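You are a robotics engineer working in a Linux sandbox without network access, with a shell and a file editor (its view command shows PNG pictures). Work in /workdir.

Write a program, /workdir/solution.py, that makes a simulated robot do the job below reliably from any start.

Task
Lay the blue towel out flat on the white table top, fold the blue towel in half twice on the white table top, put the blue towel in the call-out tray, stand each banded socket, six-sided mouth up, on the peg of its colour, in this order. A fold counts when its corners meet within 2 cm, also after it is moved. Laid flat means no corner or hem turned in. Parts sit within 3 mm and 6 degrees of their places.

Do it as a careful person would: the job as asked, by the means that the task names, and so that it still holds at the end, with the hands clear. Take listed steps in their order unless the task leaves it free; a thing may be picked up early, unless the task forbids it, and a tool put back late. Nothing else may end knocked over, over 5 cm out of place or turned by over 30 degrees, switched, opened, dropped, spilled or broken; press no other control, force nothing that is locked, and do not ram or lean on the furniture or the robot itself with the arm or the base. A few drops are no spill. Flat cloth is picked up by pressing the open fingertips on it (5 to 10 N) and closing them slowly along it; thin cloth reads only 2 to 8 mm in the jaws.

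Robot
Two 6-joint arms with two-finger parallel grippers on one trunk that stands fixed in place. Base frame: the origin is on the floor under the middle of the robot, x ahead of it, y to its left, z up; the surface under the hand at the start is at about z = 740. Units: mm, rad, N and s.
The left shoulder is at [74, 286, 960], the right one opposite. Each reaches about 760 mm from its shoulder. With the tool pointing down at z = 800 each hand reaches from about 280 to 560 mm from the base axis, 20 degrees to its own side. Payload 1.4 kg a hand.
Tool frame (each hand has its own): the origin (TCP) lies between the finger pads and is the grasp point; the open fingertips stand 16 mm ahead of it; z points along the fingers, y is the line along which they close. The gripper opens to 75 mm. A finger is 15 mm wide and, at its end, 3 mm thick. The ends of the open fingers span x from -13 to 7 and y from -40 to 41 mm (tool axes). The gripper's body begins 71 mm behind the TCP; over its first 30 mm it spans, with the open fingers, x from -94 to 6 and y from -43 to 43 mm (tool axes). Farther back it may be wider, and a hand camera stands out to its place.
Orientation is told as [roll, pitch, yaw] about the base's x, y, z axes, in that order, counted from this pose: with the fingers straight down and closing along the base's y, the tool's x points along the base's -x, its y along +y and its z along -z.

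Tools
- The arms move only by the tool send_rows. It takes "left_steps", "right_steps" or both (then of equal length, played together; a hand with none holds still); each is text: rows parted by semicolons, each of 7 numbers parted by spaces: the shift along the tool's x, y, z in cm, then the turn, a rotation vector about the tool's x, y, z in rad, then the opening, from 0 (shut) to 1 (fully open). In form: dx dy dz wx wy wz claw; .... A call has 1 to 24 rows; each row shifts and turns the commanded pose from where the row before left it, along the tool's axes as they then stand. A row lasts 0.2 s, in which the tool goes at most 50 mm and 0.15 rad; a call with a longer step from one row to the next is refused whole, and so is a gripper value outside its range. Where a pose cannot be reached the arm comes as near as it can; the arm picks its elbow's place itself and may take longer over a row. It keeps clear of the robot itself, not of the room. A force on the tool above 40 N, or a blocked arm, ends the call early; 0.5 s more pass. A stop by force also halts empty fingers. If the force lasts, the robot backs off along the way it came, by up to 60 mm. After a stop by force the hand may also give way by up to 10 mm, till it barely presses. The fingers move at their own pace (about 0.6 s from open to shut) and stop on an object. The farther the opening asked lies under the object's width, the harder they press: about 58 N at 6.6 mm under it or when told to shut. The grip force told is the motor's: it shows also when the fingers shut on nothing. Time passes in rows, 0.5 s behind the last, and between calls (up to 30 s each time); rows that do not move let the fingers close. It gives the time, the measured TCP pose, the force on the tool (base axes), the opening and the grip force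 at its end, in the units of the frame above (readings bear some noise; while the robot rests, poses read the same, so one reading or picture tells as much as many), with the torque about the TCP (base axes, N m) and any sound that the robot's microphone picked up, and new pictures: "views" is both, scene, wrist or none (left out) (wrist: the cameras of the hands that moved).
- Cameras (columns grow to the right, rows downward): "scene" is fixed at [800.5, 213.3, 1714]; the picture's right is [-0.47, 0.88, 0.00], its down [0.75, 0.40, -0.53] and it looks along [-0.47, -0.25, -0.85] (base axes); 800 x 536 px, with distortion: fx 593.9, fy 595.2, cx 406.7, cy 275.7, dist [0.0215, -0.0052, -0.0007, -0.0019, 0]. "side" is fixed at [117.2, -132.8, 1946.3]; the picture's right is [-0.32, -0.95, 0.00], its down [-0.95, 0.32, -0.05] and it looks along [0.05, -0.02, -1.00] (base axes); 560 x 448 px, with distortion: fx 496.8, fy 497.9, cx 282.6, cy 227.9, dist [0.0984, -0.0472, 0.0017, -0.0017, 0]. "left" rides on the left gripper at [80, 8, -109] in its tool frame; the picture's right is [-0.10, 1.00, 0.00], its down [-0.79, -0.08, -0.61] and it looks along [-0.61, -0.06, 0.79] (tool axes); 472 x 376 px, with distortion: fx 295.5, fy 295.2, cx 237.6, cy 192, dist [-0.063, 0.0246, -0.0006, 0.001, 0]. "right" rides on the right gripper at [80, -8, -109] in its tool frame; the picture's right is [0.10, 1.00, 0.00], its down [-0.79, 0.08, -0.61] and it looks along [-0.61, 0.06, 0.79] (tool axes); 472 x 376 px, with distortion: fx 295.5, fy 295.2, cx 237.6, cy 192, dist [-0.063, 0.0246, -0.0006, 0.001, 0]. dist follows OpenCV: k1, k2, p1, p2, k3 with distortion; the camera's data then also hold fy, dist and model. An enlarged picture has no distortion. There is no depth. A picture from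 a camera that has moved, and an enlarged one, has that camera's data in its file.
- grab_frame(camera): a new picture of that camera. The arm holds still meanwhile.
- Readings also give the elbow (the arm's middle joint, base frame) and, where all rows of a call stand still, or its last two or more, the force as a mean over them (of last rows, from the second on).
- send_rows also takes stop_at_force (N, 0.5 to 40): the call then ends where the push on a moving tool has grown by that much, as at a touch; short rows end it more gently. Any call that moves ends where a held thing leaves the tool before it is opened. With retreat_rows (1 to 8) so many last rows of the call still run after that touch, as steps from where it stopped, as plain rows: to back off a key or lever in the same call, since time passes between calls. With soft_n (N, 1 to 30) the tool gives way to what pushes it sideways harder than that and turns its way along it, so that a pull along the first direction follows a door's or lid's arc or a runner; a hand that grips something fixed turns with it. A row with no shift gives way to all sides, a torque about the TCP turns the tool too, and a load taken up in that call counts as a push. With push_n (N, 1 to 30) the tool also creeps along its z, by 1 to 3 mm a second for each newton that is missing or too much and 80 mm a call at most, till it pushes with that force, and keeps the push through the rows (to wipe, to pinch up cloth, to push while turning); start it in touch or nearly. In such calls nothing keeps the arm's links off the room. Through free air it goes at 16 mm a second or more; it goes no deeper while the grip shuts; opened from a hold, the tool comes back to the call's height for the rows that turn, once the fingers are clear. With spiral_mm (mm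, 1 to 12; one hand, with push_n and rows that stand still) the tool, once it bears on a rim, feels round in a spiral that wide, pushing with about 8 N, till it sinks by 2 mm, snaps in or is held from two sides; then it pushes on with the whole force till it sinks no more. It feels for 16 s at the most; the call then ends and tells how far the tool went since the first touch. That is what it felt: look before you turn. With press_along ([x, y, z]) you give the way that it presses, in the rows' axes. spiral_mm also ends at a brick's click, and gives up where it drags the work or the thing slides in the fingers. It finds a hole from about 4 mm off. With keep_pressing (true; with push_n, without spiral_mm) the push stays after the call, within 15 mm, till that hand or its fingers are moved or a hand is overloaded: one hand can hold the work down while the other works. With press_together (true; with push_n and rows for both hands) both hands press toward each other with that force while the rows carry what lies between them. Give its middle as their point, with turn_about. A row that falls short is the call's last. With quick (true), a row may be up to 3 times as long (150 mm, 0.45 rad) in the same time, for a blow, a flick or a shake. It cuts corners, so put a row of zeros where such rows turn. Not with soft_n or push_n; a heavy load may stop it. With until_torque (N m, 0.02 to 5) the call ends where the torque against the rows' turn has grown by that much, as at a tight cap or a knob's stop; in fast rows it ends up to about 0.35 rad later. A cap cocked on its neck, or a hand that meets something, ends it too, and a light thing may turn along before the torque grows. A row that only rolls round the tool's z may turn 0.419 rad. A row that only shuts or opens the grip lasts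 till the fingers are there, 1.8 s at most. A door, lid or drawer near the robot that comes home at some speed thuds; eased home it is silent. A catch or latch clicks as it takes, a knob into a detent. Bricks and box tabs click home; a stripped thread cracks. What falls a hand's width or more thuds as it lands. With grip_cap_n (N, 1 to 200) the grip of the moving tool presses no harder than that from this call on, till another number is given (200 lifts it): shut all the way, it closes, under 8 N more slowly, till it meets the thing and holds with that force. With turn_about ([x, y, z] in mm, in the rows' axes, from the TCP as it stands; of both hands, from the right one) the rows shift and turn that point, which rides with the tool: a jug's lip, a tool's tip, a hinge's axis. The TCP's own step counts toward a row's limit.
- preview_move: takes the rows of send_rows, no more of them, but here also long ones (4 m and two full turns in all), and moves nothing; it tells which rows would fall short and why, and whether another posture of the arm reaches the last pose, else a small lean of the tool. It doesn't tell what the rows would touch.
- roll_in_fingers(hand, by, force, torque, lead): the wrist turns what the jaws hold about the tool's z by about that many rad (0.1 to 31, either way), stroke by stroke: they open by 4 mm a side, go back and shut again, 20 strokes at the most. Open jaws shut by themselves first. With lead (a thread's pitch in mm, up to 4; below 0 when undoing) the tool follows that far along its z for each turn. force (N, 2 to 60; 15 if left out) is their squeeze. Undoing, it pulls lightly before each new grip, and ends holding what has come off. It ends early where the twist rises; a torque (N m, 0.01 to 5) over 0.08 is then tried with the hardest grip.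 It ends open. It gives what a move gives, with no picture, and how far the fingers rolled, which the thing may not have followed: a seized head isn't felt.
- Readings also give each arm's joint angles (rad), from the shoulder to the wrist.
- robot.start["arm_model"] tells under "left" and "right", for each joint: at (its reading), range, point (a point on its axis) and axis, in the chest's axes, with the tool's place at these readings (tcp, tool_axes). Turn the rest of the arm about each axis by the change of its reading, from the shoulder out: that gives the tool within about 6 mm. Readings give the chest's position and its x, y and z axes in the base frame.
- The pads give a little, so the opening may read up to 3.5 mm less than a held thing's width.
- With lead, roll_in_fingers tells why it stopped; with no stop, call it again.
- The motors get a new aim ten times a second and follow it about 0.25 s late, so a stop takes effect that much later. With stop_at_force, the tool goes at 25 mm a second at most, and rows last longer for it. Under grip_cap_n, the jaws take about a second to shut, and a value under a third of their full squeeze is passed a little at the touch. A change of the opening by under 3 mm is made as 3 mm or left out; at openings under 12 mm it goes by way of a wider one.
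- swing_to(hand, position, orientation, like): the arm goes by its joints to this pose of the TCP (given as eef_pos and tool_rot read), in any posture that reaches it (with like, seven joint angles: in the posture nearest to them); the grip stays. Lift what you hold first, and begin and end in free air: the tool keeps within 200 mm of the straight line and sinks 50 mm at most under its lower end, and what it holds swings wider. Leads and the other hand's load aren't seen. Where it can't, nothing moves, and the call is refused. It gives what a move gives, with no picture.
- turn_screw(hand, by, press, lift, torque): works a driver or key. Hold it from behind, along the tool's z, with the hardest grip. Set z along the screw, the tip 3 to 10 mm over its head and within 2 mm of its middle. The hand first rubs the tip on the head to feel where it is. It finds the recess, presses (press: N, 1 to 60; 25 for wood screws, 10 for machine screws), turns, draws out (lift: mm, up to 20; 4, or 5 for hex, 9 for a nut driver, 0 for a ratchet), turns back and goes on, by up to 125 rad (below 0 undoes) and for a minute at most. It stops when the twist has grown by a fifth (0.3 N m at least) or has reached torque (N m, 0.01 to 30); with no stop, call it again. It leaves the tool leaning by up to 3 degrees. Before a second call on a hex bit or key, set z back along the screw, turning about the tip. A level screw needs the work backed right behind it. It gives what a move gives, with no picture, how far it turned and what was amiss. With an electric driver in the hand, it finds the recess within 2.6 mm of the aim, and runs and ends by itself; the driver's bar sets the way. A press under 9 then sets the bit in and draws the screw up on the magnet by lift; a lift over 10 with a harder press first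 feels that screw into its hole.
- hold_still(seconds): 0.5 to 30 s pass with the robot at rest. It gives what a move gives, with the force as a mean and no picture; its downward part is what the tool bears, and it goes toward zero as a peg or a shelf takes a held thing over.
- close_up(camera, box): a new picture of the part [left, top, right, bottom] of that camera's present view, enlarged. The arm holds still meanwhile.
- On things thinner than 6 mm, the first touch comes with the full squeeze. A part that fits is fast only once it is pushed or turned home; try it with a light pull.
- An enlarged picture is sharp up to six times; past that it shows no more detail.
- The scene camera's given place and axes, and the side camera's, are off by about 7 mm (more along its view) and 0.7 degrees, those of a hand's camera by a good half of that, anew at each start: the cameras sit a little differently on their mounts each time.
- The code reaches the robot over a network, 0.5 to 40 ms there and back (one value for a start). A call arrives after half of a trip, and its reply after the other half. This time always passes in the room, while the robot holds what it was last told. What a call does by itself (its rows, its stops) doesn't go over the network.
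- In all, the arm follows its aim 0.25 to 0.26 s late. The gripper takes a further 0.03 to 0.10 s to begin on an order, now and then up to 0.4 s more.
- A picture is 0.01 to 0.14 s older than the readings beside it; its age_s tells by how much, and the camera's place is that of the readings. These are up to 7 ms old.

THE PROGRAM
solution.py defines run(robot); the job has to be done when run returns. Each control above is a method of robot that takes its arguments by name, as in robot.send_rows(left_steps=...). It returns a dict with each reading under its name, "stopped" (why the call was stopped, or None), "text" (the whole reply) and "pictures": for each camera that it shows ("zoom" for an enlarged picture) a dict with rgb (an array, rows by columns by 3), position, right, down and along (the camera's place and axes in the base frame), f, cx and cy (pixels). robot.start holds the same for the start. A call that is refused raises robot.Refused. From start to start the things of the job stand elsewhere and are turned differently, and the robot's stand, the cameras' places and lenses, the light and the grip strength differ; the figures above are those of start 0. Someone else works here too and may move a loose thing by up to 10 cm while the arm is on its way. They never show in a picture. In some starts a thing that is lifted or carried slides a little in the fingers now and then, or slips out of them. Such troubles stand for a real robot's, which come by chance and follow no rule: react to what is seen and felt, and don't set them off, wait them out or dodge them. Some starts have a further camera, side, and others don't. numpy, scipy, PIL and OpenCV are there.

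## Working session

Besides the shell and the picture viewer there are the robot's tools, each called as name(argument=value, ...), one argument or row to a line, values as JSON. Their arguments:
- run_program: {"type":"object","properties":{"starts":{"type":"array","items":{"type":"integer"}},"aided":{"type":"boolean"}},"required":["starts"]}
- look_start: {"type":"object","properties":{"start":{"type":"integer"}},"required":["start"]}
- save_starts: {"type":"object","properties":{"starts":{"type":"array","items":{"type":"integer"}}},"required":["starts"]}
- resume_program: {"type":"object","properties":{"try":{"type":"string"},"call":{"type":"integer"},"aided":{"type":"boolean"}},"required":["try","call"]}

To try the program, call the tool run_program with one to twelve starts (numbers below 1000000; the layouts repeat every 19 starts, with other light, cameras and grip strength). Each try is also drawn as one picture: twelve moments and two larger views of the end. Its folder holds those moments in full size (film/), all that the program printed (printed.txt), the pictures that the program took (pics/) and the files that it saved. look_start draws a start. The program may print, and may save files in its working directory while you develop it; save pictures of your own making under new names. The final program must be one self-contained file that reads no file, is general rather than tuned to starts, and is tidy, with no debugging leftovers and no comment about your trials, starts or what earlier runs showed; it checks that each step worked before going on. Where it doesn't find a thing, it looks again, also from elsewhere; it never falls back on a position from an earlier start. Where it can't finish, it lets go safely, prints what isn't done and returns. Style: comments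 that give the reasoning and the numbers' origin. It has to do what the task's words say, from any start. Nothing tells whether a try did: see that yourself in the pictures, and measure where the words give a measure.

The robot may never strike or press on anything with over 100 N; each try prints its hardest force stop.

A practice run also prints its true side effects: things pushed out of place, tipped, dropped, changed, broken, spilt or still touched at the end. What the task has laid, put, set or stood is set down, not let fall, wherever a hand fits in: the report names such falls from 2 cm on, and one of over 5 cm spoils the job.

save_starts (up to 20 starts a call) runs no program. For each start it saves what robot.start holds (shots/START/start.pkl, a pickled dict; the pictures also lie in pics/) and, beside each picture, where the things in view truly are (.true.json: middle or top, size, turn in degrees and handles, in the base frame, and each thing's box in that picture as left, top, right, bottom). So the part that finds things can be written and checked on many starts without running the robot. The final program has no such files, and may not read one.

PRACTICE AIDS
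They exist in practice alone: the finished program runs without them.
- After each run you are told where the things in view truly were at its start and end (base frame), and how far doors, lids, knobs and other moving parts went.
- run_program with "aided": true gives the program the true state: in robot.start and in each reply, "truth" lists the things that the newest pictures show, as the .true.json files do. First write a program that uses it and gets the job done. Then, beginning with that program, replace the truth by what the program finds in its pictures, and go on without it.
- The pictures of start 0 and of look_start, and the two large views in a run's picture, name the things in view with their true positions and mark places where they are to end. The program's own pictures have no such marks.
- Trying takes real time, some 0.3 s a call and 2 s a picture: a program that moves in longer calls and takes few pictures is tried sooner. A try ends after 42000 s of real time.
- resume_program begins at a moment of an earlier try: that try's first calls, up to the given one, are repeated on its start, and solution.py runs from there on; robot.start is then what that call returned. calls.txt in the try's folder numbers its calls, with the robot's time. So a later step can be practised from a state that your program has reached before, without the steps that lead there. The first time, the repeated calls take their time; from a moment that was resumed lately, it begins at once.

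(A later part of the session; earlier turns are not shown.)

```bash
cd /workdir && cat src/64_fold.py
```

```text
# ----------------------------------------------------------------------------------------------
# Planning the folds and the way into the tray
# ----------------------------------------------------------------------------------------------

PACKET_LONG, PACKET_WIDE = TOWEL_LONG / 2, TOWEL_SHORT / 2
# Outlines of a well-folded towel, as measured: folded once, folded twice, and lying in the bay, 4 mm nearer to the cameras.
STRIP, PACKET, PACKET_IN_BAY = (434.0, 145.0), (217.0, 151.0), (222.0, 152.0)
END_INSET = 22.0  # from the short hems to the pinches of the first fold
HALF_DROP = (TOWEL_SHORT - PINCH_OPENING) / 2  # how far the halves hang under these pinches
CREASE_GRIP, CREASE_OPENING = (25.0, 7.5), 45.0  # for the second fold: from the short hem and from the first crease
# The second fold's half circle: degrees, height, tilt, and what is added to the radius. It starts slack, so that the
# cloth buckles and is not dragged. It ends high, as the whole weight of the upper half would draw the lower one along.
PAGE_TURN = ((20, 60, 0.0, -8), (35, 60, 0.2, -8), (50, 50, 0.4, -8), *((angle, 45, 0.4, 0) for angle in range(65, 141, 15)),
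             (155, 55, 0.4, 0), (168, 55, 0.4, 2), (172, 35, 0.4, 2), (175, 15, 0.4, 3))
SPINE_OPENING, SPINE_DEEP = 36.0, 13.0  # from some 20 mm on, the inner finger pleats the top layer and draws it off the others
TRAILER = 110.0  # from the grip on the spine to the middle of what drags on the table
SCOOP_LEANS = (0.0, 0.1, -0.1, 0.2, -0.2, 0.3, -0.3, 0.4, -0.4, 0.5, 0.6)


def scoop_axes(yaw, lean, facing, layers, opening):
    """Tilted so that the outer fingertip runs on the table while the inner one bears on the layers."""
    return trailing(aim(yaw, lean), facing, layers / max(opening, 11.5))


class Bed:
    """Where the folded towel lies: from the first crease's left end, `along` that crease and `out` to the hems."""

    def __init__(self, corner, along, length=TOWEL_LONG):
        self.corner, self.along, self.out, self.length = at_height(corner, TABLE_Z), along, np.cross(UP, along), length

    def place(self, along, out, up=0.0):
        return self.corner + along * self.along + out * self.out + up * UP


class FoldPlans:
    """The hands' ways for a bed. Each plan comes with its strain: about the radians by which the arms'
    reach keeps the hands off their best poses, and infinity where there is no way."""

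    def __init__(self, shop):
        self.shop, self.rig = shop, shop.rig

    def best_bed(self):
        """The bed on which all three steps strain least. Swinging the hanging towel round would shift its halves."""
        shop, choices = self.shop, []
        for out, side, turn in product(range(45, 130, 15), range(-160, 50, 20), (-0.15, 0, 0.15)):
            bed = Bed(shop.lane.place(out, side), rot(turn * UP) @ shop.lane.side)
            corner = np.array([toward(angle) for angle in np.radians(np.arange(30, 151, 10))]) * np.hypot(PACKET_LONG + 10, PACKET_WIDE)
            swept = np.array([bed.place(along, out) for along in np.linspace(-10, TOWEL_LONG + 10, 9) for out in (-5, 60, 120, 190)]
                             + [bed.place(PACKET_LONG + along, out) for along, out, _ in corner])
            if shop.gap(swept).min() > 15 and shop.edge.depth(swept).min() > 10:
                choices.append((self.first_fold(bed)[0] + abs(turn) + abs(side) / 1000, bed))
        best = (np.inf, None)
        for strain, bed in sorted(choices, key=lambda choice: choice[0]):
            strain += self.page_turn(Bed(bed.place(0, -12), bed.along))[0] if strain < best[0] else 0  # the crease may land this much nearer
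            strain += self.into_tray(Bed(bed.place(PACKET_LONG, 0), bed.along))[0] if strain < best[0] else 0
            best = min(best, (strain, bed), key=lambda choice: choice[0])
        if best[1] is None:
            raise GiveUp('there is no place on the table where the hands can fold the towel')
        log('bed', '%.2f' % best[0], fmt(best[1].corner), '%.0f' % np.degrees(heading(best[1].along)))
        return best[1]

    def first_fold(self, bed, leans=(0.4, 0.2)):
        """Strain and poses that lower the hanging halves and draw them toward the robot, crease first.

        The fingers trail where the arm needs that for its reach.
        """
        paths, strain = {}, 0.0
        for hand, along, lean in zip(HANDS, (END_INSET, TOWEL_LONG - END_INSET), leans):
            paths[hand], R = [], aim(heading(bed.along), lean)
            for out, up in ((190, HALF_DROP + 37), (186, HALF_DROP + 12), (136, HALF_DROP - 16), (36, 24), (16, SET_DOWN + 2)):
                tip = bed.place(along, out, up)
                trail = next((t for t in np.arange(0, 0.9, 0.1) if self.rig.room(hand, tip, trailing(R, -bed.out, t)) > 0.05), None)
                if trail is None:
                    return np.inf, None
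                paths[hand].append((tip, trailing(R, -bed.out, trail)))
                strain += trail / 6
        return strain, paths

    @staticmethod
    def half_circle(bed, lean):
        """Poses that lead the crease's left end round its middle to the right end. The fingers lean only at the start."""
        poses = []
        for angle, up, tilt, more in PAGE_TURN:
            spoke = rot(-np.radians(angle) * UP) @ -bed.along
            tip = bed.place(bed.length / 2, 0, up) + (bed.length / 2 - CREASE_GRIP[0] + more) * spoke
            poses.append((tip, trailing(aim(heading(spoke), lean * max(1 - angle / 140, 0)), np.cross(spoke, UP), tilt)))
        return poses

    def page_turn(self, bed):
        """Strain, and the right hand's lean at the crease's left end."""
        for lean in SCOOP_LEANS:
            scoop = [(bed.place(*CREASE_GRIP, up), scoop_axes(heading(-bed.along), lean, -bed.out, 3, CREASE_OPENING)) for up in (0, 30, 60, 100)]
            if all(self.rig.room('right', *pose) > 0.08 for pose in scoop + self.half_circle(bed, lean)):
                return 2 * abs(lean), lean
        return np.inf, None

    def drag_way(self, packet):
        """The fingers' way with the spine, from the packet's left end over the tray's near rim into the bay.

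        The packet follows like a trailer. Lists the fingers' place and the packet's heading.
        """
        forward, step = self.shop.into_bay(), 10.0
        # The way keeps to the left, the first crease's side, so that the loose corners stay off the bay's wall.
        wall = at_height(self.shop.rail.place(BAY_CENTRE) - BAY_HALF[1] * forward + 8 * np.cross(UP, forward), TABLE_Z)
        tip, course = packet.place(SPINE_DEEP + 15, PACKET_WIDE / 2), heading(-packet.along)
        tail, way, last = tip + TRAILER * packet.along, [], PACKET_LONG - SPINE_DEEP + 20
        while (tip - wall) @ forward < last and len(way) < 150:
            ahead = wall + ((tip - wall) @ forward + 70) * forward
            course += np.clip(wrap(heading(ahead - tip) - course), -step / 80, step / 80)
            tip = tip + step * toward(course)
            tail = tip - TRAILER * unit(tip - tail)
            # The rim is 28 mm high, and the spine droops beside the fingers.
            up = np.interp((tip - wall) @ forward, [-110, -45, 20, 90, last - 20, last], [28, 48, 56, 52, 42, 26])
            way.append((tip + up * UP, heading(tip - tail)))
        return way[::-1][::4][::-1]

    def into_tray(self, packet):
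        """Strain, hand, spot and yaw and lean for the scoop, and poses into the bay."""
        rig, shop, way, best = self.rig, self.shop, self.drag_way(packet), (np.inf, None, None, None)
        tails = np.array([tip - TRAILER * toward(course) for tip, course in way])
        crossing = np.abs(shop.rail.tray_gap(tails) - 60).argmin()
        strain = 2 * abs(wrap(way[crossing][1] - heading(shop.into_bay()))) + sum(dist(tails, place).min() < 115 for place in shop.sockets.values())
        spot, facing = packet.place(SPINE_DEEP - SPINE_OPENING / 2, PACKET_WIDE / 2), -packet.along
        for hand, turn in product(HANDS, (-np.pi / 2, np.pi / 2)):
            yaw = heading(facing) + turn
            for lean in SCOOP_LEANS:
                first, last = (scoop_axes(yaw, lean, facing, 4, opening) for opening in (SPINE_OPENING, 0))
                if min(rig.room(hand, spot, first), rig.room(hand, spot + 120 * UP, first), rig.room(hand, spot - 45 * facing, last)) > 0.06:
                    steps = [self.drawing(hand, tip, course, turn) for tip, course in way]
                    best = min(best, (strain + 2 * abs(lean) + max(off for off, _ in steps), hand, (spot, yaw, lean), [pose for _, pose in steps]),
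                               key=lambda choice: choice[0])
                    break
        return best

    def drawing(self, hand, tip, course, turn):
        """Strain and pose of a hand that draws the packet. It leans outward and lags in its turn as its reach needs."""
        tipping = np.cross(unit(at_height(tip - SHOULDER[hand], 0)), UP)
        for lean, lag in sorted(product(np.arange(0, 1.25, 0.1), np.arange(-0.6, 0.61, 0.15)), key=lambda off: np.abs(off).sum()):
            R = rot(tipping * lean) @ trailing(aim(course + turn + lag), toward(course), 0.3)
            if self.rig.room(hand, tip, R, 0) > 0.05:
                return lean + abs(lag), (tip, R)
        return np.inf, None


# ----------------------------------------------------------------------------------------------
# Folding the towel and putting it in the tray
# ----------------------------------------------------------------------------------------------

class Towel(Laying):
    def __init__(self, shop):
        super().__init__(shop)
        self.plans = FoldPlans(shop)
        self.along = shop.lane.side  # the way that the towel's long hems run
        self.retries = 0

    def fold_into_tray(self):
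        """Takes the towel from state to state. A step that has left it as it lay is tried again;
        if that does not help, or if a step has spoilt it, it is laid out anew."""
        steps = self.fold_lengthwise, self.fold_across, self.put_in_tray
        states = (self.is_flat,
                  lambda outline: self.is_folded(outline, STRIP),
                  lambda outline: self.is_folded(outline, PACKET),
                  self.is_in_tray)
        outline, done = self.lay_out(False), 0
        while done < len(steps):
            made = steps[done](outline)
            self.put_down()
            outline = self.survey()[0]
            log('STEP', done, made); fold_data(self, done + made)
            if made and states[done + 1](outline):
                done, self.retries = done + 1, 0
            elif self.retries < 2 and states[done](outline):
                self.retries += 1
            else:
                outline, done, self.retries = self.lay_out(True), 0, 0

    def fold_lengthwise(self, outline):
        """Both hands pinch the towel along its middle and lift it: the ridge becomes the crease,
        and the halves hang corner to corner. Then it is laid on the table again."""
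        rig, bed = self.rig, self.plans.best_bed()
        box = outline.rectangle(self.lane.side)
        ends = np.array([box[0] + box[3], box[1] + box[2]]) / 2
        along = unit(ends[1] - ends[0])
        spots = ends + np.outer([END_INSET, -END_INSET], along)
        # A hand keeps one lean all the way, so as not to wring the crease.
        leans = [[lean for lean in np.arange(0, 0.81, 0.05) if all(rig.room(hand, spot + up * UP, aim(heading(along), lean)) > 0.06 for up in (0, 90))]
                 for hand, spot in zip(HANDS, spots)]
        strain, leans = min(((self.plans.first_fold(bed, pair)[0] + sum(pair), pair) for pair in product(*leans)), default=(np.inf, None))
        log('fold1', strain, leans)
        grips = strain < np.inf and self.aim_at(outline, {hand: (spot, aim(heading(along), lean)) for hand, spot, lean in zip(HANDS, spots, leans)}, 100)
        if not (grips and self.close_on(grips)):
            return False
        if not self.carry({hand: [(at_height(rig.tip(hand), CLOTH_Z + HALF_DROP + 40), rig.axes(hand))] for hand in HANDS}, speed=100):
            return False
        spare = dist(*spots) - (TOWEL_LONG - 2 * END_INSET)
        paths = self.plans.first_fold(bed, leans)[1]
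        paths['right'] = [(tip + spare * bed.along, R) for tip, R in paths['right']]
        if not self.carry(paths, speed=100):
            return False
        self.let_go(HANDS, -bed.out)
        self.middle, self.along = bed.place(TOWEL_LONG / 2, PACKET_WIDE / 2), bed.along
        return True

    def bed_of(self, outline):
        """Set by the far corners, so that a fold across the bed's middle brings these together."""
        box = outline.rectangle(self.along)
        along = unit(box[2] - box[3])
        return Bed(box[0], along, (box[2] + box[3] - 2 * box[0]) @ along)

    def scoop(self, hand, spot, yaw, lean, facing, layers, opening):
        """Takes all layers at a folded edge: the inner finger pins them while the outer one runs under them
        from the bare table. The hand follows by half of the jaws' stroke, which keeps the inner finger at rest."""
        def motion(a, b):
            before, after = (scoop_axes(yaw, lean, facing, layers, gap) for gap in (a, b))
            return np.r_[(b - a) / 2 * facing, rotvec(after @ before.T)]

        return self.close_on({hand: (spot, scoop_axes(yaw, lean, facing, layers, opening))}, opening, 7.5, 2.0 * layers, motion=motion)

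    def fold_across(self, outline):
        """The right hand scoops up the crease at the left end, and turns that half over like a page.

        The crease is stiff and leads the rest of the half round with it, so the layers stay as they lie.
        The hand's own camera first finds both of the crease's ends.
        """
        seen = self.bed_of(outline)
        lean, ends = self.plans.page_turn(seen)[1], []
        log('fold2', fmt(seen.corner), '%.0f' % np.degrees(heading(seen.along)), lean, '%.0f' % seen.length)
        if lean is None:
            return False
        for along, R in ((seen.length - CREASE_GRIP[0], trailing(aim(heading(seen.along)), -seen.out, 0.2)),
                         (CREASE_GRIP[0], scoop_axes(heading(-seen.along), lean, -seen.out, 3, CREASE_OPENING))):
            exact = self.aim_at(outline, {'right': (seen.place(along, CREASE_GRIP[1]), R)}, 120)
            if exact is None:
                return False
            ends.append(exact['right'][0])
        along = unit(ends[0] - ends[1])
        bed = Bed(Bed(ends[1], along).place(*np.negative(CREASE_GRIP)), along, dist(*ends) + 2 * CREASE_GRIP[0])
        if not self.scoop('right', ends[1], heading(-along), lean, -bed.out, 3, CREASE_OPENING):
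            return False
        snap(self, 'scooped', seen)
        poses = self.plans.half_circle(bed, lean)
        if not (self.carry({'right': poses[:-2]}, speed=80) and self.carry({'right': poses[-2:]}, speed=SLOW)):
            return False
        snap(self, 'turned')
        self.let_go(['right'], -bed.out, 34.0)
        self.middle, self.along = bed.place(1.5 * PACKET_LONG, PACKET_WIDE / 2), bed.along
        return True

    def put_in_tray(self, outline):
        """Scoops up the packet's spine and draws it over the rim. The rest stays flat, so the layers keep their places."""
        rig = self.rig
        self.shop.follow_tray()
        packet, forward = self.bed_of(outline), self.shop.into_bay()
        _, hand, grip, poses = self.plans.into_tray(packet)
        log('into tray', hand, '%.2f' % _, grip and grip[2])
        if hand is None:
            return False
        spot, yaw, lean = grip
        spot = spot + 3 * self.retries * packet.along  # a spine that got away is taken deeper
        exact = self.aim_at(outline, {hand: (spot, scoop_axes(yaw, lean, -packet.along, 4, SPINE_OPENING))}, 120)
        if not (exact and self.scoop(hand, exact[hand][0], yaw, lean, -packet.along, 4, SPINE_OPENING)):
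            return False
        snap(self, 'scooped')
        if not self.carry({hand: poses}, speed=80):
            return False
        snap(self, 'dragged')
        R = rig.axes(hand)
        ahead = 25 * R[:, 1] * np.sign(R[:, 1] @ forward)
        rig.jaws[hand] = 50.0  # the outer finger makes way for the spine to unroll, and must not sink in doing so
        rig.shift(hand, at_height(ahead, abs(ahead[2])), speed=SLOW, rest=2)
        rig.shift(hand, 20 * UP - 50 * R[:, 2], speed=SLOW)
        self.middle, self.along = poses[-1][0] - 70 * forward, -forward
        return True

    def is_folded(self, outline, size):
        """Layers that miss each other by the task's 20 mm make a side 10 mm too long; a corner turned in leaves the outline blunt."""
        box = outline.rectangle(self.along)
        over = dist(box, np.roll(box, -1, 0)) - np.tile(size, 2)
        blunt = dist(box[:, None], outline.rim).min(1)
        log('folded? over', fmt(over), 'blunt', fmt(blunt), 'area %.3f' % (outline.area / np.prod(size)))
        return np.abs(over).max() < 8.5 and blunt.max() < 16 and outline.area < 1.07 * np.prod(size)

    def is_in_tray(self, outline):
        self.shop.follow_tray()
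        rail = self.shop.rail
        beyond = (np.abs(rail.local(outline.rim) - BAY_CENTRE)[:, :2] - BAY_HALF).max()
        log('beyond the bay %.0f' % beyond)
        return self.is_folded(outline, PACKET_IN_BAY) and beyond < 8
```

```bash
cd /workdir && cat src/30_rig.py && cat src/50_outline.py
```

```text
# ----------------------------------------------------------------------------------------------
# Moving and looking, in the true frame
# ----------------------------------------------------------------------------------------------

class GiveUp(Exception):
    """The job cannot be carried on; the text says why."""


FULL_OPENING = 75.0
FINGER_END = np.array([-3.0, 0.0, 16.0])  # middle of the fingers' ends in the tool frame (task)
FINGER_APEX = np.array([[6.0, -39.3, 16.0], [6.0, 39.3, 16.0]])  # the open fingers' corners nearest the camera
ROWS_PER_CALL = 24
FELL_SHORT, LOST = 'fell short', 'left the tool'  # how moves end early; the second is the robot's own wording
ROW_TURN = 0.12  # rad a row, under the 0.15 allowed
CHEST = np.array([[-130.0, -430.0, 800.0], [165.0, 430.0, 860.0]])  # the plate that bears the arms, from pictures
# Points on the gripper's body (task), on the wrist behind it and on the camera's case, in the tool frame.
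HAND_HULL = np.array([(x, y, z) for xs, ys, zs in (((-94, -44, 6), (-43, 0, 43), (-71, -101)), ((-85, 0), (-40, 40), (-140, -200)),
                                                   ((66, 97), (-24, 24), (-97, -125))) for x in xs for y in ys for z in zs], float)
FINGER_BASES = np.array([(x, y, -65) for x in (-88, -40, 0) for y in (-38, 38)], float)  # with the jaws shut, from pictures
JAW_SLIDES = np.array([(x, y, z) for x in (-60, 0) for y in (-70, 70) for z in (-60, -100)], float)  # with the jaws open


# The robot keeps a padded hand, whatever its opening, off a box round the chest. The box and the padding's spheres
# (x, y, z, radius in the tool frame) are fitted to what preview_move tells, and agree with that to 5 mm.
GUARDED = np.array([[-130.0, -430.0, 795.0], [157.0, 430.0, 854.0]])
PADDING = np.vstack([np.linspace(a, b, 4) * [1, way, 1, 1] for way in (-1, 1) for a, b in (
    ((-6, 21, 12, 27), (-14, 35, -49, 39)), ((-14, 35, -49, 39), (-89, 57, -57, 14)), ((84, 0, -117, 19), (68, 17, -107, 14)))])


def chest_gap(points, box=CHEST):
    return np.linalg.norm(np.maximum(np.maximum(box[0] - points, points - box[1]), 0), axis=-1)


def guard_gap(tcp, R):
    return (chest_gap(tcp + PADDING[:, :3] @ R.T, GUARDED) - PADDING[:, 3]).min()


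def skirting(tcp, R):
    """The pose, moved ahead as far as it takes for the robot to let the hand past the chest."""
    return next((tcp + ahead * AHEAD for ahead in range(0, 80, 2) if guard_gap(tcp + ahead * AHEAD, R) > 8), tcp), R


def yaw_of(R):
    return heading(np.cross(R[:, 1], UP))


def hull(tip, R, points=HAND_HULL):
    return tip + (points - FINGER_END) @ R.T


def pose_between(a, b, share):
    return a[0] + share * (b[0] - a[0]), a[1] @ rot(share * rotvec(a[1].T @ b[1]))


def row_share(a, b):
    """How much of a row's 50 mm and 0.15 rad a step takes."""
    return max(np.linalg.norm(b[0] - a[0]) / 49, np.linalg.norm(rotvec(a[1].T @ b[1])) / 0.147)


class Rig:
    """The robot with calibrated poses. A hand's pose is (place of the fingers' end, tool axes)."""

    def __init__(self, robot):
        self.robot = robot
        self.reply = robot.start
        self.arms = {hand: Arm(hand, robot.start) for hand in HANDS}
        self.fixed = {name: View(picture) for name, picture in robot.start['pictures'].items() if name not in HANDS}
        self.lenses = {name: View(picture) for name, picture in robot.start['pictures'].items()}
        self.jaws = {hand: FULL_OPENING for hand in HANDS}
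        self.ground = lambda points: TABLE_Z  # height of what stands under the points, once that is known
        self.at_rest = True

    def call(self, control, **arguments):
        reply = getattr(self.robot, control)(**arguments)
        if 'left_eef_pos' in reply:
            self.reply = reply
        return reply

    def joints(self, hand):
        return joints_for(hand, *self.arms[hand].read(self.reply))

    def pose(self, hand):
        p, R = self.arms[hand].true_pose(self.joints(hand))
        return p + R @ FINGER_END, R

    def tip(self, hand):
        return self.pose(hand)[0]

    def axes(self, hand):
        return self.pose(hand)[1]

    def opening(self, hand):
        return self.reply[hand + '_opening']

    def joints_at(self, hand, tip, R):
        return self.arms[hand].motor_joints(tip - R @ FINGER_END, R)

    def room(self, hand, tip, R, opening=FULL_OPENING):
        """How freely the hand takes the pose: rad to a joint's stop, with 100 mm to chest or table counted as 1."""
        q = self.joints_at(hand, tip, R)
        joints = min((q - JOINT_LOW).min(), (JOINT_HIGH - q).min())
        if joints < 0:
            return joints
        points, guard = hull(tip, R), np.inf
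        if points[:, 0].min() < GUARDED[1, 0] + 100:  # the robot goes by its motors' readings
            links, axes = chain(hand, q)
            guard = guard_gap(links[4], axes)
        mast = dist(tip - 257 * R[:, 2], [0, 0]) - 130  # the wrist must stay off the post between the shoulders
        shoulder = min(dist(part[part[:, 2] < 1050], SHOULDER[hand]).min(initial=200) - least  # and the hand off its arm's foot
                       for part, least in ((points, 70), (hull(tip, R, JAW_SLIDES), 97)))
        low = np.vstack([points, hull(tip, R, FINGER_BASES + np.sign(FINGER_BASES) * [0, opening / 2, 0])])
        gap = min(guard, chest_gap(points).min(), (low[:, 2] - self.ground(low)).min(), mast, shoulder)
        return min(joints, gap / 100)

    def body(self, hand, tip, R):
        """Points all along the arm and round the hand."""
        points, _ = chain(hand, self.joints_at(hand, tip, R))
        return np.vstack([np.linspace(a, b, 5) for a, b in zip(points, points[1:])] + [hull(tip, R)])

    def arm_gap(self, poses):
        """Between the two arms. Under some 45 mm the robot holds them back, and does not tell."""
        left, right = (self.body(hand, *(poses.get(hand) or self.pose(hand))) for hand in HANDS)
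        return np.linalg.norm(left[:, None] - right, axis=-1).min()

    def leg(self, hand, begin, end, count):
        """Motor joints along a straight line, or along an even joint move if the line leaves the reach."""
        parts = np.arange(1, count + 1) / count
        line = np.array([self.joints_at(hand, *pose_between(begin, end, share)) for share in parts])
        first = self.joints_at(hand, *begin)
        jumps = np.abs(np.diff(np.vstack([first, line]), axis=0)).max()
        if (line > JOINT_LOW).all() and (line < JOINT_HIGH).all() and jumps < 0.5:
            return line
        return first + parts[:, None] * (np.clip(line[-1], JOINT_LOW + 0.02, JOINT_HIGH - 0.02) - first)

    def move(self, paths, speed=200.0, rest=0):
        """Leads the hands through their poses together, at `speed` mm a second at most.

        Each move starts from the measured pose, so what the soft joints fell short of before is
        made good. Returns why the move ended early, or None.
        """
        paths = {hand: [self.pose(hand)] + [self.within_reach(hand, *pose, margin=0.0) for pose in path] for hand, path in paths.items()}
        poses = {hand: [self.arms[hand].read(self.reply)] for hand in paths}
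        for k in range(1, max(map(len, paths.values()))):
            ends = {hand: (path[min(k - 1, len(path) - 1)], path[min(k, len(path) - 1)]) for hand, path in paths.items()}
            count, over = 1, max(max(np.linalg.norm(b[0] - a[0]) / (0.2 * speed),
                                     np.linalg.norm(rotvec(a[1].T @ b[1])) / ROW_TURN) for a, b in ends.values())
            for _ in range(4):  # where the joints lead, the hand goes farther than the straight line
                count = int(np.clip(np.ceil(count * over), 1, 100))
                legs = {hand: [(points[4], R) for points, R in (chain(hand, q) for q in self.leg(hand, *ends[hand], count))]
                        for hand in paths}
                legs = {hand: [skirting(*pose) for pose in leg[:-1]] + leg[-1:] for hand, leg in legs.items()}
                over = max(row_share(a, b) for hand in paths for a, b in zip(poses[hand][-1:] + legs[hand], legs[hand]))
                if over <= 1:
                    break
            for step in range(count):
                parts = int(np.ceil(max(row_share(poses[hand][-1], legs[hand][step]) for hand in paths) + 1e-6))
                for hand in paths:
                    poses[hand] += [pose_between(poses[hand][-1], legs[hand][step], (part + 1) / parts) for part in range(parts)]
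        rows = {hand: [np.r_[a[1].T @ (b[0] - a[0]) / 10, rotvec(a[1].T @ b[1]), self.jaws[hand] / FULL_OPENING]
                       for a, b in zip(chain_, chain_[1:] + chain_[-1:] * rest)] for hand, chain_ in poses.items()}
        for first in range(0, max(map(len, rows.values())), ROWS_PER_CALL):
            stopped = self.send({hand: part[first:first + ROWS_PER_CALL] for hand, part in rows.items()})
            # A row that falls short ends its call unannounced, and later rows would start from the wrong place.
            off = max(row_share(self.arms[hand].read(self.reply), chain_[:first + ROWS_PER_CALL + 1][-1]) for hand, chain_ in poses.items())
            if stopped or off > 0.7:
                log('FELL SHORT' if not stopped else 'stopped', '%.1f' % off)
                return stopped or FELL_SHORT
        return None

    def send(self, rows, **options):
        self.at_rest = False
        steps = {hand + '_steps': ';'.join(' '.join('%.5f' % v for v in (*row[:6], np.clip(row[6], 0, 1))) for row in part)
                 for hand, part in rows.items()}
        return self.call('send_rows', **steps, **options)['stopped']

    def go(self, hand, tip, R=None, **options):
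        return self.move({hand: [(np.asarray(tip, float), self.axes(hand) if R is None else R)]}, **options)

    def shift(self, hands, by, **options):
        hands = [hands] if isinstance(hands, str) else hands
        return self.move({hand: [(self.tip(hand) + by, self.axes(hand))] for hand in hands}, **options)

    def set_jaws(self, hands, openings, **options):
        """One row for each opening (mm) while the hands stand still."""
        hands = [hands] if isinstance(hands, str) else hands
        self.jaws.update({hand: openings[-1] for hand in hands})
        return self.send({hand: [np.r_[np.zeros(6), o / FULL_OPENING] for o in openings] for hand in hands}, **options)

    def camera_pose(self, name):
        if name in HANDS:
            return self.arms[name].camera_pose(self.joints(name))
        return self.fixed[name].p, self.fixed[name].R

    def steady(self, name):
        """A picture is older than the readings, so a hand's camera must be at rest for its pose to be known."""
        if name in HANDS and not self.at_rest:
            self.call('hold_still', seconds=0.5)
            self.at_rest = True

    def look(self, name):
        self.steady(name)
        picture = self.call('grab_frame', camera=name)['pictures'][name]
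        return View(picture, *self.camera_pose(name))

    def outlook(self, name):
        """The camera's present pose and lens, without taking a picture."""
        return View(self.lenses[name].picture, *self.camera_pose(name))

    def look_at(self, name, points):
        """An enlarged picture that just holds the points, as far as the camera covers them."""
        self.steady(name)
        whole = self.outlook(name)
        uv = np.clip(whole.pixels(points).reshape(-1, 2), 0, whole.size)
        share = np.clip((np.ptp(uv, axis=0) / whole.size).max(), 1 / 6, 1)  # sharp up to six times (task)
        half = share * whole.size / 2
        middle = np.clip((uv.min(0) + uv.max(0)) / 2, half, whole.size - half)
        box = [int(v) for v in np.r_[middle - half, middle + half]]
        picture = self.call('close_up', camera=name, box=box)['pictures']['zoom']
        return View(picture, *self.camera_pose(name))

    def parked(self, hand):
        """Swung out to its own side, a hand hides nothing of the table from the fixed cameras."""
        yaw = 1.6 if hand == 'left' else -1.6
        return at_height(SHOULDER[hand] + 260 * toward(yaw), 950), aim(yaw)

    def park(self, hands=HANDS):
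        """Parks the hands together, one by one if they stop each other, and by their joints if an arm has got stuck."""
        def away(group):
            return [hand for hand in group if np.linalg.norm(self.tip(hand) - self.parked(hand)[0]) > 30]

        for group in [hands] + [[hand] for hand in hands] * 2:
            if away(group):
                self.jaws.update({hand: FULL_OPENING for hand in away(group)})
                self.move({hand: self.way_to(hand, *self.parked(hand)) for hand in away(group)}, speed=240)
        for hand in away(hands):
            if self.tip(hand)[2] > TABLE_Z + 100:  # the swing may sink by 50 mm (task)
                points, R = chain(hand, self.joints_at(hand, *self.parked(hand)))
                with suppress(self.robot.Refused):
                    self.call('swing_to', hand=hand, position=points[4].tolist(), like=list(self.robot.start[hand + '_joint angles']),
                              orientation=Rotation.from_matrix(R @ FINGERS_DOWN).as_euler('xyz').tolist())
                log('SWUNG', hand, fmt(self.tip(hand)))

    def way_to(self, hand, tip, R, over=TABLE_Z + 130):
        """Poses that rise, travel and sink. The default height clears even the crumpled towel.

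        The travel keeps on an arc round the shoulder, as a straight line could cut the chest.
        """
        now, R0 = self.pose(hand)
        way = []
        if now[2] < over - 15:
            way.append(self.within_reach(hand, at_height(now, over), R0))
        a, b = now - SHOULDER[hand], tip - SHOULDER[hand]
        if abs(wrap(heading(b) - heading(a))) > 0.9:
            q = (self.joints_at(hand, *(way[-1] if way else (now, R0)))
                 + self.joints_at(hand, *self.within_reach(hand, at_height(tip, max(over, tip[2])), R))) / 2
            p, middle = self.arms[hand].true_pose(q)
            p = p + middle @ FINGER_END
            way.append(self.within_reach(hand, at_height(p, max(p[2], over)), middle))
        if tip[2] < over - 15:
            way.append(self.within_reach(hand, at_height(tip, over), R))
        return way + [(tip, R)]

    def within_reach(self, hand, tip, R, margin=0.08):
        """The pose itself, or one moved off the chest, or with the fingers leaning outward, then raised, then drawn in, as little as needed."""
        for ahead in range(0, 45 if chest_gap(tip) < 100 else 1, 4):
            if self.room(hand, tip + ahead * AHEAD, R, self.jaws[hand]) > margin:
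                return tip + ahead * AHEAD, R
        outward = unit(at_height(tip - SHOULDER[hand], 0))
        for short in (0, 25, 50, 100):
            for rise in range(0, 100, 12):
                for lean in np.arange(0, 1.5, 0.05):
                    pose = tip + rise * UP - short * outward, rot(np.cross(outward, UP) * lean) @ R
                    if self.room(hand, *pose, self.jaws[hand]) > margin:
                        return pose
        return tip, R

    def reached(self, hand, tip):
        return np.linalg.norm(self.tip(hand) - tip) < 15  # the soft joints rest up to a centimetre off (task)

    def clear_of_fingers(self, hand, view, points):
        """Which points the hand's camera sees past its open fingers."""
        place, axes = self.arms[hand].camera_in_tool()
        sight = (points - view.p) @ view.R @ axes.T
        # Where the sight lines pass the fingers' face that is turned to the camera.
        _, y, z = np.moveaxis(place + sight * ((FINGER_APEX[0, 0] - place[0]) / np.minimum(sight[..., :1], -1e-3)), -1, 0)
        return view.shows(points) & ((z > 24) | ((np.abs(y) < 32) & (z > -30)))

    def carry_poses(self, hand, points, yaw):
        """Poses through the points with one yaw, as near to the wanted one as the arm allows."""
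        best = (np.inf, None)
        for turn in sorted(np.arange(-3.0, 3.1, 0.2), key=abs):
            poses = [self.within_reach(hand, point, aim(yaw + turn)) for point in points]
            miss = max(np.linalg.norm(pose[0] - point) + 1000 * (self.room(hand, *pose) < 0.05) for pose, point in zip(poses, points))
            best = min(best, (miss + 25 * abs(turn), poses), key=lambda choice: choice[0])
            if best[0] <= 25 * abs(turn) + 5:
                break
        return best[1]

    def least_lean(self, hand, points, yaw):
        """The least lean with which level jaws reach all the points, or None."""
        for lean in list(np.arange(0, 0.85, 0.05)) + [-0.1, -0.2, -0.3]:
            if all(self.room(hand, point, aim(yaw, lean)) > 0.06 for point in points):
                return lean
        return None


# ----------------------------------------------------------------------------------------------
# The towel's outline on the table
# ----------------------------------------------------------------------------------------------

TOWEL_LONG, TOWEL_SHORT = 432.0, 294.0  # measured on the flat towel
TOWEL_DIAGONAL = np.hypot(TOWEL_LONG, TOWEL_SHORT)
TOWEL_AREA = TOWEL_LONG * TOWEL_SHORT
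CLOTH_Z = TABLE_Z + 2.0


def balanced(view, blur):
    """The picture's logarithm, without the colour cast that its grey parts show."""
    light = np.log(cv2.GaussianBlur(view.rgb.astype(np.float32), (0, 0), blur) + 6)
    cast = light - light[..., 2:]
    grey = (np.abs(cast) < [0.35, 0.2, 1]).all(-1) & (light[..., 1] > np.log(50))
    return light - np.median(cast[grey], 0) if grey.any() else light


def blueness(view):
    """About 0.5 on the towel, 0.25 in its sheen and 0 on the table."""
    r, g, b = np.moveaxis(balanced(view, 0.7), -1, 0)
    return np.minimum(0.55 * (b - r), 1.2 * (b - g))


class Corner:
    """A point that juts out of the outline. `trust` tells how much it looks like a true corner."""

    def __init__(self, point, sides, trust):
        self.point, self.sides, self.trust = point, sides, trust


class Outline:
    """The blue patch nearest to a place, as one view shows it on the table."""

    def __init__(self, view, near, half, tray, least_area=8000.0):
        self.view = view
        self.plan = Plan(at_height(near, CLOTH_Z), half, 1.0)
        points = self.plan.points()
        values = view.sample(points, blueness(view))
        blue = cv2.morphologyEx(np.uint8((np.nan_to_num(values) > 0.17) & ~tray(points)), cv2.MORPH_OPEN, np.ones((3, 3), np.uint8))
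        patches = [c[:, 0] for c in cv2.findContours(blue, cv2.RETR_EXTERNAL, cv2.CHAIN_APPROX_NONE)[0]
                   if cv2.contourArea(c) > least_area]
        self.found = bool(patches)
        if not self.found:
            return
        patch = min(patches, key=lambda c: dist(self.plan.place(c), near).min())
        self.mask = cv2.fillPoly(np.zeros_like(blue), [patch], 1)
        self.depths = cv2.distanceTransform(np.pad(self.mask, 1), cv2.DIST_L2, 5)[1:-1, 1:-1]
        self.area = float(self.mask.sum())
        rim = self.plan.place(patch)
        length = np.r_[0, np.cumsum(dist(rim, np.roll(rim, -1, 0)))]
        closed = np.vstack([rim, rim[:1]])
        self.rim = np.stack([np.interp(np.arange(0, length[-1], 1.05), length, c) for c in closed.T], 1)  # about 1 mm apart
        self.middle = self.plan.place(np.argwhere(self.mask).mean(0)[::-1])

    def depth(self, points):
        """How far inside the outline the points lie."""
        cells = self.plan.cells(points)
        return ndimage.map_coordinates(self.depths, [cells[..., 1], cells[..., 0]], order=1)

    def extreme(self, direction):
        return self.rim[(self.rim @ direction).argmax()]

    def corners(self):
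        """A true corner is a sharp right angle between straight hems; the end of a fold seldom is."""
        rim = ndimage.gaussian_filter1d(self.rim, 1.0, axis=0, mode='wrap')
        before, after = np.roll(rim, 22, 0) - rim, np.roll(rim, -22, 0) - rim
        angle = np.arccos(np.clip((before * after).sum(1) / np.linalg.norm(before, axis=1) / np.linalg.norm(after, axis=1), -1, 1))
        tips = np.flatnonzero((angle == ndimage.minimum_filter1d(angle, 35, mode='wrap')) & (angle < 2.5)
                              & (self.depth(rim + (before + after) / 3) > 0.5))
        corners = []
        for tip in tips:
            lines = [rim[(tip + way * np.arange(5, 36)) % len(rim)] for way in (-1, 1)]
            sides = [unit(line[-8:].mean(0) - line[:8].mean(0)) for line in lines]
            bow = sum(np.cross(line - line.mean(0), side)[:, 2].std() for line, side in zip(lines, sides))
            along = np.linalg.lstsq(np.stack([sides[0], -sides[1]], 1), lines[1].mean(0) - lines[0].mean(0), rcond=None)[0]
            apex = lines[0].mean(0) + along[0] * sides[0]
            blunt = dist(apex, self.rim).min()
            skew = np.degrees(np.arcsin(np.clip(sides[0] @ sides[1], -1, 1)))
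            trust = 1 / (1 + (skew / 14) ** 2 + (bow / 1.5) ** 2 + (blunt / 4) ** 2)
            corners.append(Corner(apex if blunt < 4 else rim[tip], sides, trust))
        return corners

    def hem_evidence(self, corner, held):
        """The share of the way from a corner to a held one along which a hem can be followed.

        A hem shows as the outline, or as a thin dark line where it lies on cloth; under cloth it does not show.
        """
        way = unit(at_height(held - corner, 0))
        along, across = np.arange(0, dist(held, corner) - 110), np.arange(-60.0, 61)  # the grip crumples the rest
        points = corner + along[:, None, None] * way + across[:, None] * np.cross(UP, way)
        light = np.log(10 + np.nan_to_num(self.view.sample(points))[..., 2])
        line = ndimage.gaussian_filter(light, (2.5, 1.5), order=(0, 2))
        depth = self.depth(points)
        grain = np.median(np.abs(line[depth > 5])) + 1e-6 if (depth > 5).any() else 1.0
        shown = np.where(depth > 5, np.clip(line / grain / 3 - 0.7, 0, 1), depth > 0)
        best = np.where(np.abs(across) < 8, 0.0, -np.inf)
        for row in shown[:len(shown) // 4 * 4].reshape(-1, 4, len(across)).mean(1):  # the path may veer by 2 mm in 4
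            best = row + ndimage.grey_dilation(best, structure=-0.12 * np.abs(np.arange(-2, 3)))
        return best.max() / (len(along) // 4)

    def rectangle(self, along):
        """Where the hems of a four-sided outline meet. The first side runs nearest to `along`, and the
        third corner lies to the left of it."""
        box = at_height(cv2.boxPoints(cv2.minAreaRect(self.rim[:, :2].astype(np.float32))), CLOTH_Z)
        if np.cross(box[1] - box[0], box[2] - box[1])[2] < 0:
            box = box[::-1]
        box = np.roll(box, -np.argmax([unit(b - a) @ along for a, b in zip(box, np.roll(box, -1, 0))]), 0)
        corners = []
        for k, corner in enumerate(box):
            ways = unit(box[k - 1] - corner), unit(box[(k + 1) % 4] - corner)
            u, v = ((self.rim - corner) @ way for way in ways)
            hems = u[(v > 20) & (v < 75) & (u < v)], v[(u > 20) & (u < 75) & (v < u)]
            corners.append(corner + sum(way * (np.median(hem) if len(hem) else 0) for way, hem in zip(ways, hems)))
        return np.array(corners)

    def pinch_spot(self, near, R, opening, inset, free):
        """The spot nearest to a point where both fingertips stand `inset` inside the cloth, or None."""
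        spots = Plan(at_height(near, CLOTH_Z), 100, 2.0).points().reshape(-1, 3)
        half = R[:, 1] * (opening + 3) / 2  # a fingertip is 3 mm thick and 15 wide
        wide = np.cross(R[:, 1], UP) * 7.5
        spots = spots[np.minimum.reduce([self.depth(spots + k * half + j * wide) for k in (-1, 0, 1) for j in (-1, 1)]) >= inset]
        behind = -R[:, 2] * 35 / -R[2, 2]  # where the fingers pass the height of a socket
        spots = spots[np.all([free(spots + k * half + j * behind) for k in (-1, 1) for j in (0, 1)], 0)]
        return spots[dist(spots, near).argmin()] if len(spots) else None

    def as_seen(self, spot, view, clear):
        """Where a hand's camera shows a spot of this outline, or None if the towel has been moved."""
        rim = ndimage.gaussian_filter1d(self.rim, 3.0, axis=0, mode='wrap')
        normals = np.cross(np.roll(rim, -4, 0) - np.roll(rim, 4, 0), UP)[::4]
        rim, normals = rim[::4], normals / np.linalg.norm(normals, axis=1, keepdims=True)
        normals *= np.sign(np.mean(self.depth(rim - 4 * normals) - self.depth(rim + 4 * normals)))
        across = np.arange(-20, 20.1, 0.5)
        lines = rim[:, None] + normals[:, None] * across[:, None]
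        shown = clear(lines).all(1) & (dist(rim, view.p) < 2 * (view.p[2] - CLOTH_Z))  # flatter sights are too unsure
        if shown.sum() < 20:
            return None
        rim, normals = rim[shown], normals[shown]
        profiles = np.nan_to_num(view.sample(lines[shown], blueness(view)))
        offset, fall = peak_of(-ndimage.gaussian_filter1d(profiles, 2.0, order=1, axis=1), across)
        found, nadir = rim + normals * offset[:, None], at_height(view.p, CLOTH_Z)
        spread = np.array([8.0, 8.0, 0.02, 0.012])  # shift, turn, and scale from an error in the camera's height

        def misfit(x):
            placed = spot + (rim - spot) @ rot([0, 0, x[2]]).T + [x[0], x[1], 0]
            return np.r_[((nadir + (placed - nadir) * (1 + x[3]) - found) * normals).sum(1) * (fall > 0.01) / 2, x / spread]

        fit = least_squares(misfit, np.zeros(4), loss='soft_l1', x_scale=spread)
        agree = (np.abs(fit.fun[:-4]) < 2) & (fall > 0.01)
        log('as_seen', fmt(fit.x, 3), len(agree), '%.2f' % agree.mean())
        return spot + [fit.x[0], fit.x[1], 0] if agree.mean() > 0.6 else None


def hanging_cloth(view):
    """The towel's tip is often as pale with sheen as the sky in a window, so pale pixels count only next to deep blue."""
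    blue = blueness(view)
    return ndimage.binary_dilation(ndimage.binary_opening(blue > 0.22), iterations=14, mask=blue > 0.11)


def lowest_point(views, held, clear_of_fingers):
    """The lowest point of the cloth that hangs from `held`, carved from a hand camera's views, or None.

    A single view gives no depth; the cloth is then taken to hang straight under the hand.
    """
    cell = 3.0
    points = Plan(at_height(held, 0), 135, cell).points() + np.arange(held[2] - 545, held[2] - 110, cell)[:, None, None, None] * UP
    cloth, seen = np.ones(points.shape[:-1], bool), 0
    for view in views:
        blue = view.sample(points, ndimage.maximum_filter(np.float32(hanging_cloth(view)), 5))
        clear = clear_of_fingers(view, points)
        cloth &= ~clear | (blue > 0.5)
        seen = seen + clear
    if len(views) == 1:
        cloth &= np.abs((points - held) @ unit(at_height(held - views[0].p, 0))) < 6
    parts, count = ndimage.label(cloth & (seen >= min(len(views), 3)), np.ones((3, 3, 3)))
    if not count:
        return None
    sizes = np.bincount(parts.ravel())
    towel = points[(parts > 0) & (sizes[parts] > 0.1 * sizes[1:].max())]
    bottom = towel[:, 2].min()
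    tip = towel[towel[:, 2].argmin()]
    return at_height(towel[(towel[:, 2] < bottom + 20) & (dist(towel, tip) < 25)].mean(0), bottom + cell)
```

```bash
cd /workdir && cat dev/debug.py | head -220; cat dev/p32.py; cat dev/lay4.py; ls runs | tail -15
```

```text
# ---- dev only ----
import time, pickle
from itertools import islice
from scipy.optimize import linear_sum_assignment
np.set_printoptions(suppress=True, linewidth=200)
def fmt(a, n=0):
    a = np.round(np.asarray(a, float), n)
    return str((a.astype(int) if n == 0 else a).tolist()).replace(' ', '')
import builtins
_log = open('log.txt', 'w') if __name__ != 'offline' else None
def print(*a, loud=False, **k):
    builtins.print(*a, file=_log, flush=True, **k)
    if loud: builtins.print(*a, **k)
log = print
class Dbg:
    cal = None
    truth = {}; n = 0; verbose = True; views = []; t0 = time.time(); rig = None
_call = Rig.call
def _dcall(self, control, **a):
    t = time.time(); r = _call(self, control, **a); Dbg.n += 1; Dbg.rig = self
    for th in r.get('truth') or []:
        Dbg.truth[th['name'] + ('_bay' if th['name'] == 'call-out tray' and 'top' in th else '')] = th
    if control == 'send_rows' and (Dbg.verbose or r['stopped']):
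        hs = [h for h in HANDS if h + '_steps' in a]
        print('  #%d t%.0f' % (Dbg.n, r['clock']), 'r%d' % (a[hs[0] + '_steps'].count(';') + 1), ' | '.join('%s %s F%s o%.1f g%.0f' % (h[0], fmt(self.tip(h)), fmt(r[h + '_force']), r[h + '_opening'], r[h + '_gripper_force']) for h in hs), (r['stopped'] or '')[:110])
    return r
Rig.call = _dcall
def _keep(f):
    def g(self, name, *a):
        v = f(self, name, *a)
        Dbg.views.append(dict(n=Dbg.n, name=name, p=v.p, R=v.R, pic={k: x for k, x in v.picture.items() if k != 'rgb'}, poses={h: self.pose(h) for h in HANDS}, truth=dict(Dbg.truth), corners=true_corners(False) if Dbg.cal and Dbg.cal.rail and 'call-out tray_bay' in Dbg.truth else None, opening={h: self.opening(h) for h in HANDS}))
        v.n = Dbg.n; cv2.imwrite('v%03d_%s.png' % (Dbg.n, name), v.rgb[..., ::-1])
        pickle.dump(Dbg.views, open('views.pkl', 'wb'))
        return v
    return g
Rig.look = _keep(Rig.look); Rig.look_at = _keep(Rig.look_at)
def true_corners(show=True):
    t = Dbg.truth.get('blue towel')
    if t is None: return None
    c = mine(t['own_corners'])
    if show: print('     towel', fmt(c), t['lies_open'], 'top', t['top_z'], 'apart', fmt(sorted(np.linalg.norm(c[i] - c[j]) for i in range(4) for j in range(i)), 0)[1:-1].split(',')[1::4])
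    return c
def mine(p):
    T = Dbg.truth['call-out tray_bay']; Q = rot([0, 0, np.radians(T['yaw'] + 90)])
    return Dbg.cal.rail.place((np.asarray(p, float) - T['top']) @ Q + BAY_CENTRE)
_ci = Calibration.__init__
def _dci(self, rig):
    _ci(self, rig); Dbg.cal = self
    for th in rig.robot.start.get('truth') or []:
        Dbg.truth[th['name'] + ('_bay' if th['name'] == 'call-out tray' and 'top' in th else '')] = th
Calibration.__init__ = _dci
def save_state(rig, cal, **more):
    pickle.dump(dict(arms={h: (a.error, a.mount) for h, a in rig.arms.items()}, fixed={n: (v.picture, v.p, v.R) for n, v in rig.fixed.items()},
        lenses={n: v.picture for n, v in rig.lenses.items()}, rail=(*cal.rail.origin[:2], cal.rail.yaw), truth=Dbg.truth, **more), open('state.pkl', 'wb'))
def load_state(robot, path, n=0):
    s = pickle.load(open(path, 'rb'))
    rig = Rig.__new__(Rig); rig.robot = robot; rig.reply = robot.start; rig.arms = {}; rig.at_rest = False
    for h in HANDS:
        a = Arm.__new__(Arm); a.hand = h; a.error, a.mount = s['arms'][h]; rig.arms[h] = a
    rig.fixed = {n: View(*v) for n, v in s['fixed'].items()}; rig.lenses = {n: View(p) for n, p in s['lenses'].items()}
    if 'left_opening' in robot.start:
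        rig.jaws = {h: 0.0 if robot.start[h + '_gripper_force'] > 3 else min(75.0, robot.start[h + '_opening']) for h in HANDS}
    Dbg.truth.update(s.get('truth', {})); cal = Calibration(rig); cal.rail = Rail(*s['rail']); Dbg.n = n; Dbg.rig = rig
    pickle.dump(s, open('state.pkl', 'wb'))
    return rig, cal, s
def restore(robot):
    """Claims the first queued experiment whose moment matches the clock."""
    import glob, os
    for f in sorted(glob.glob('/workdir/tmp/queue/*.pkl')):
        q = pickle.load(open(f, 'rb'))
        t = float(open('/workdir/runs/%s/calls.txt' % q['run']).read().split('\n')[q['call'] - 1].split()[1])
        if abs(t - robot.start['clock']) < 0.11:
            try: os.rename(f, f + '.done')
            except OSError: continue
            break
    else: raise SystemExit('nothing queued')
    rig, cal, s = load_state(robot, '/workdir/runs/%s/state.pkl' % q['run'], q['call'])
    shop = Shop.__new__(Shop); shop.rig, shop.rail = rig, cal.rail; rig.ground = shop.ground
    shop.edge = TableEdge.__new__(TableEdge); vars(shop.edge).update(s['edge'])
    shop.lane = Lane.__new__(Lane); vars(shop.lane).update(s['lane']); shop.sockets = {COLOURS.index(k) if isinstance(k, str) else k: p for k, p in s['sockets'].items()}; shop.bay_filling = 0.0
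    print('EXP', q, loud=True); Q.update(q)
    return rig, shop, q
def true_sockets(): return {COLOURS.index(k.split()[0]): mine(t['centre']) for k, t in Dbg.truth.items() if 'socket' in k}
def check_sockets(s):
    if not Dbg.truth: return
    T = true_sockets()
    print('   err', ' '.join('%s %s t%d' % (COLOURS[k][:3], fmt(s.places[k] - T[k]) if k in s.places else 'MISSING', Dbg.truth[COLOURS[k] + ' banded socket']['tilt']) for k in T if k not in s.places or np.linalg.norm(s.places[k] - T[k]) > 5 or Dbg.truth[COLOURS[k] + ' banded socket']['tilt'] > 5))
def check_one(k, centre):
    if Dbg.truth: print('   true', fmt(true_sockets()[k] - centre, 1), 't%d' % Dbg.truth[COLOURS[k] + ' banded socket']['tilt'], '#%d' % Dbg.n)
def check_held(k, move):
    if Dbg.truth: print('   would end off by', fmt(true_sockets()[k] + move - Dbg.cal.rail.place(PEGS[k]) - 15 * UP, 1))
_sv = Cloth.survey
def _dsv(self, **k):
    o = _sv(self, **k); print('survey at', Dbg.n, len(o)); true_corners(); return o
Cloth.survey = _dsv
Q = {}
def snap(t, what, bed=None):
    rig = t.rig; c = np.mean([rig.tip(h) for h in HANDS if t.holds(h)] or [t.middle], 0)
    rig.look_at('scene', [at_height(c, z) + (x, y, 0) for x in (-150, 150) for y in (-200, 200) for z in (740, 880)])
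    Dbg.bed = bed = bed or getattr(Dbg, 'bed', None); c = true_corners(False)
    if bed is None or c is None: print('SNAP', what, Dbg.n, end=''); return true_corners()
    A = np.array([bed.along, bed.out, UP]); f = lambda p: fmt((p - bed.corner) @ A.T)
    print('SNAP', what, Dbg.n, f(c), ' '.join('%s%s o%.1f' % (h[0], f(rig.tip(h)), rig.opening(h)) for h in HANDS if dist(rig.tip(h), rig.parked(h)[0]) > 40), 'gap %.0f' % rig.arm_gap({}), loud=Q.get('loud', False))
def guarded(f):
    import traceback
    def g(robot):
        try: f(robot)
        except Exception: traceback.print_exc(file=_log); print('CRASH', ' '.join(traceback.format_exc().split('\n')[-5:])[-300:], loud=True)
    return g
def metrics(what, t):
    c = true_corners(False)
    if c is None: return print('RES %-6s' % what, 't%.0f #%d' % (t.rig.reply['clock'], Dbg.n), loud=True)
    D = np.linalg.norm(c[:, None] - c, axis=-1)
    print('RES %-6s' % what, 't%.0f #%d' % (t.rig.reply['clock'], Dbg.n), 'open', Dbg.truth['blue towel']['lies_open'], 'd01 %.0f d23 %.0f d03 %.0f d12 %.0f d02 %.0f d13 %.0f' % (D[0, 1], D[2, 3], D[0, 3], D[1, 2], D[0, 2], D[1, 3]), loud=True)
    return D
def fold_data(t, state):
    metrics('state%d' % state, t); rig = t.rig
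    if state >= 2 and Dbg.truth and Q.get('data'):
        for name in rig.fixed: rig.look_at(name, [t.middle + (x, y, 0) for x in (-150, 150) for y in (-150, 150)])
        c = true_corners(False)
        if np.ptp(c, axis=0).max() < 60:
            c = c.mean(0); hand = min(HANDS, key=lambda h: dist(c, SHOULDER[h])); yaw = heading(c - SHOULDER[hand])
            rig.move({hand: rig.way_to(hand, *rig.within_reach(hand, c + 90 * UP + 20 * toward(yaw), aim(yaw, 0.3)))}, speed=240, rest=1)
            rig.look_at(hand, c + 60 * BOX); rig.park()
        print('fold data till', Dbg.n)
_run = run
_T = Towel.__init__
def _dT(self, shop):
    save_state(shop.rig, Dbg.cal, edge=vars(shop.edge), lane=vars(shop.lane), sockets=shop.sockets); print('towel begins at', Dbg.n, 't%.0f' % shop.rig.reply['clock'], 'lane', fmt(shop.lane.origin), fmt(shop.lane.out, 2), shop.lane.depth, loud=True)
    Dbg.verbose = True; Dbg.shop = shop; _T(self, shop)
Towel.__init__ = _dT
_L = Laying.lay_out
def _dL(self, anew):
    o = _L(self, anew); metrics('flat', self); return o
Laying.lay_out = _dL
@guarded
def run(robot):
    global TIME_LIMIT
    TIME_LIMIT = 2600
    _run(robot); Dbg.rig.look('scene')
    print('RES end t%.0f' % Dbg.rig.reply['clock'], 'cpu %.0f' % time.process_time(), 'wall %.0f' % (time.time() - Dbg.t0), loud=True)
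"""one line a start: each lay's kind and the area that it left; near flat also true face (g/B), believed turn, flaws"""
import sys, glob, re, pickle, numpy as np
for d in sorted(glob.glob('/workdir/runs/%s_start*' % sys.argv[1]), key=lambda d: int(d.split('start')[1])):
    if len(sys.argv) > 2 and d.split('start')[1] not in sys.argv[2:]: continue
    L = open(d + '/log.txt').read().split('\n'); kind = '-'; out = []; air = ''
    lane = pickle.load(open(d + '/state.pkl', 'rb'))['lane']; A = np.array([lane['side'], lane['out']])
    for i, l in enumerate(L):
        if l.startswith('     towel'): c = np.array(eval(l.split()[1]), float)
        if l.startswith('lowest'): air = 'A'
        if l.startswith('LAY'): kind = air + l.split()[1][0] + ('X' if l.split()[2] in ('None', 'False') else ''); air = ''
        if l.startswith('pressed corner'): kind = 'p'
        if l.startswith('RES state'): out.append('S' + l[9]); kind = '-'
        if l.startswith('flat?'):
            a = l.split(); s = '%s%.0f' % (kind, 100 * float(a[5]))
            if float(a[5]) > 0.85:
                nl = int(np.argmax(((c - c.mean(0)) @ A.T) @ (-1, -1)))
                s += '(%s%s %s %s)' % ('gB'[nl % 2], {'True': 'T', 'False': 'F', 'None': '?'}[a[9]], a[3][1:-1], a[7][1:-1])
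            out.append(s); kind = 'w'
    print(d.split('start')[1] + ':', ' '.join(out))
121_start11
122_start11
123_start16
124_start19
124_start20
124_start25
124_start27
124_start29
124_start30
124_start32
124_start33
124_start34
124_start35
124_start36
124_start37
```

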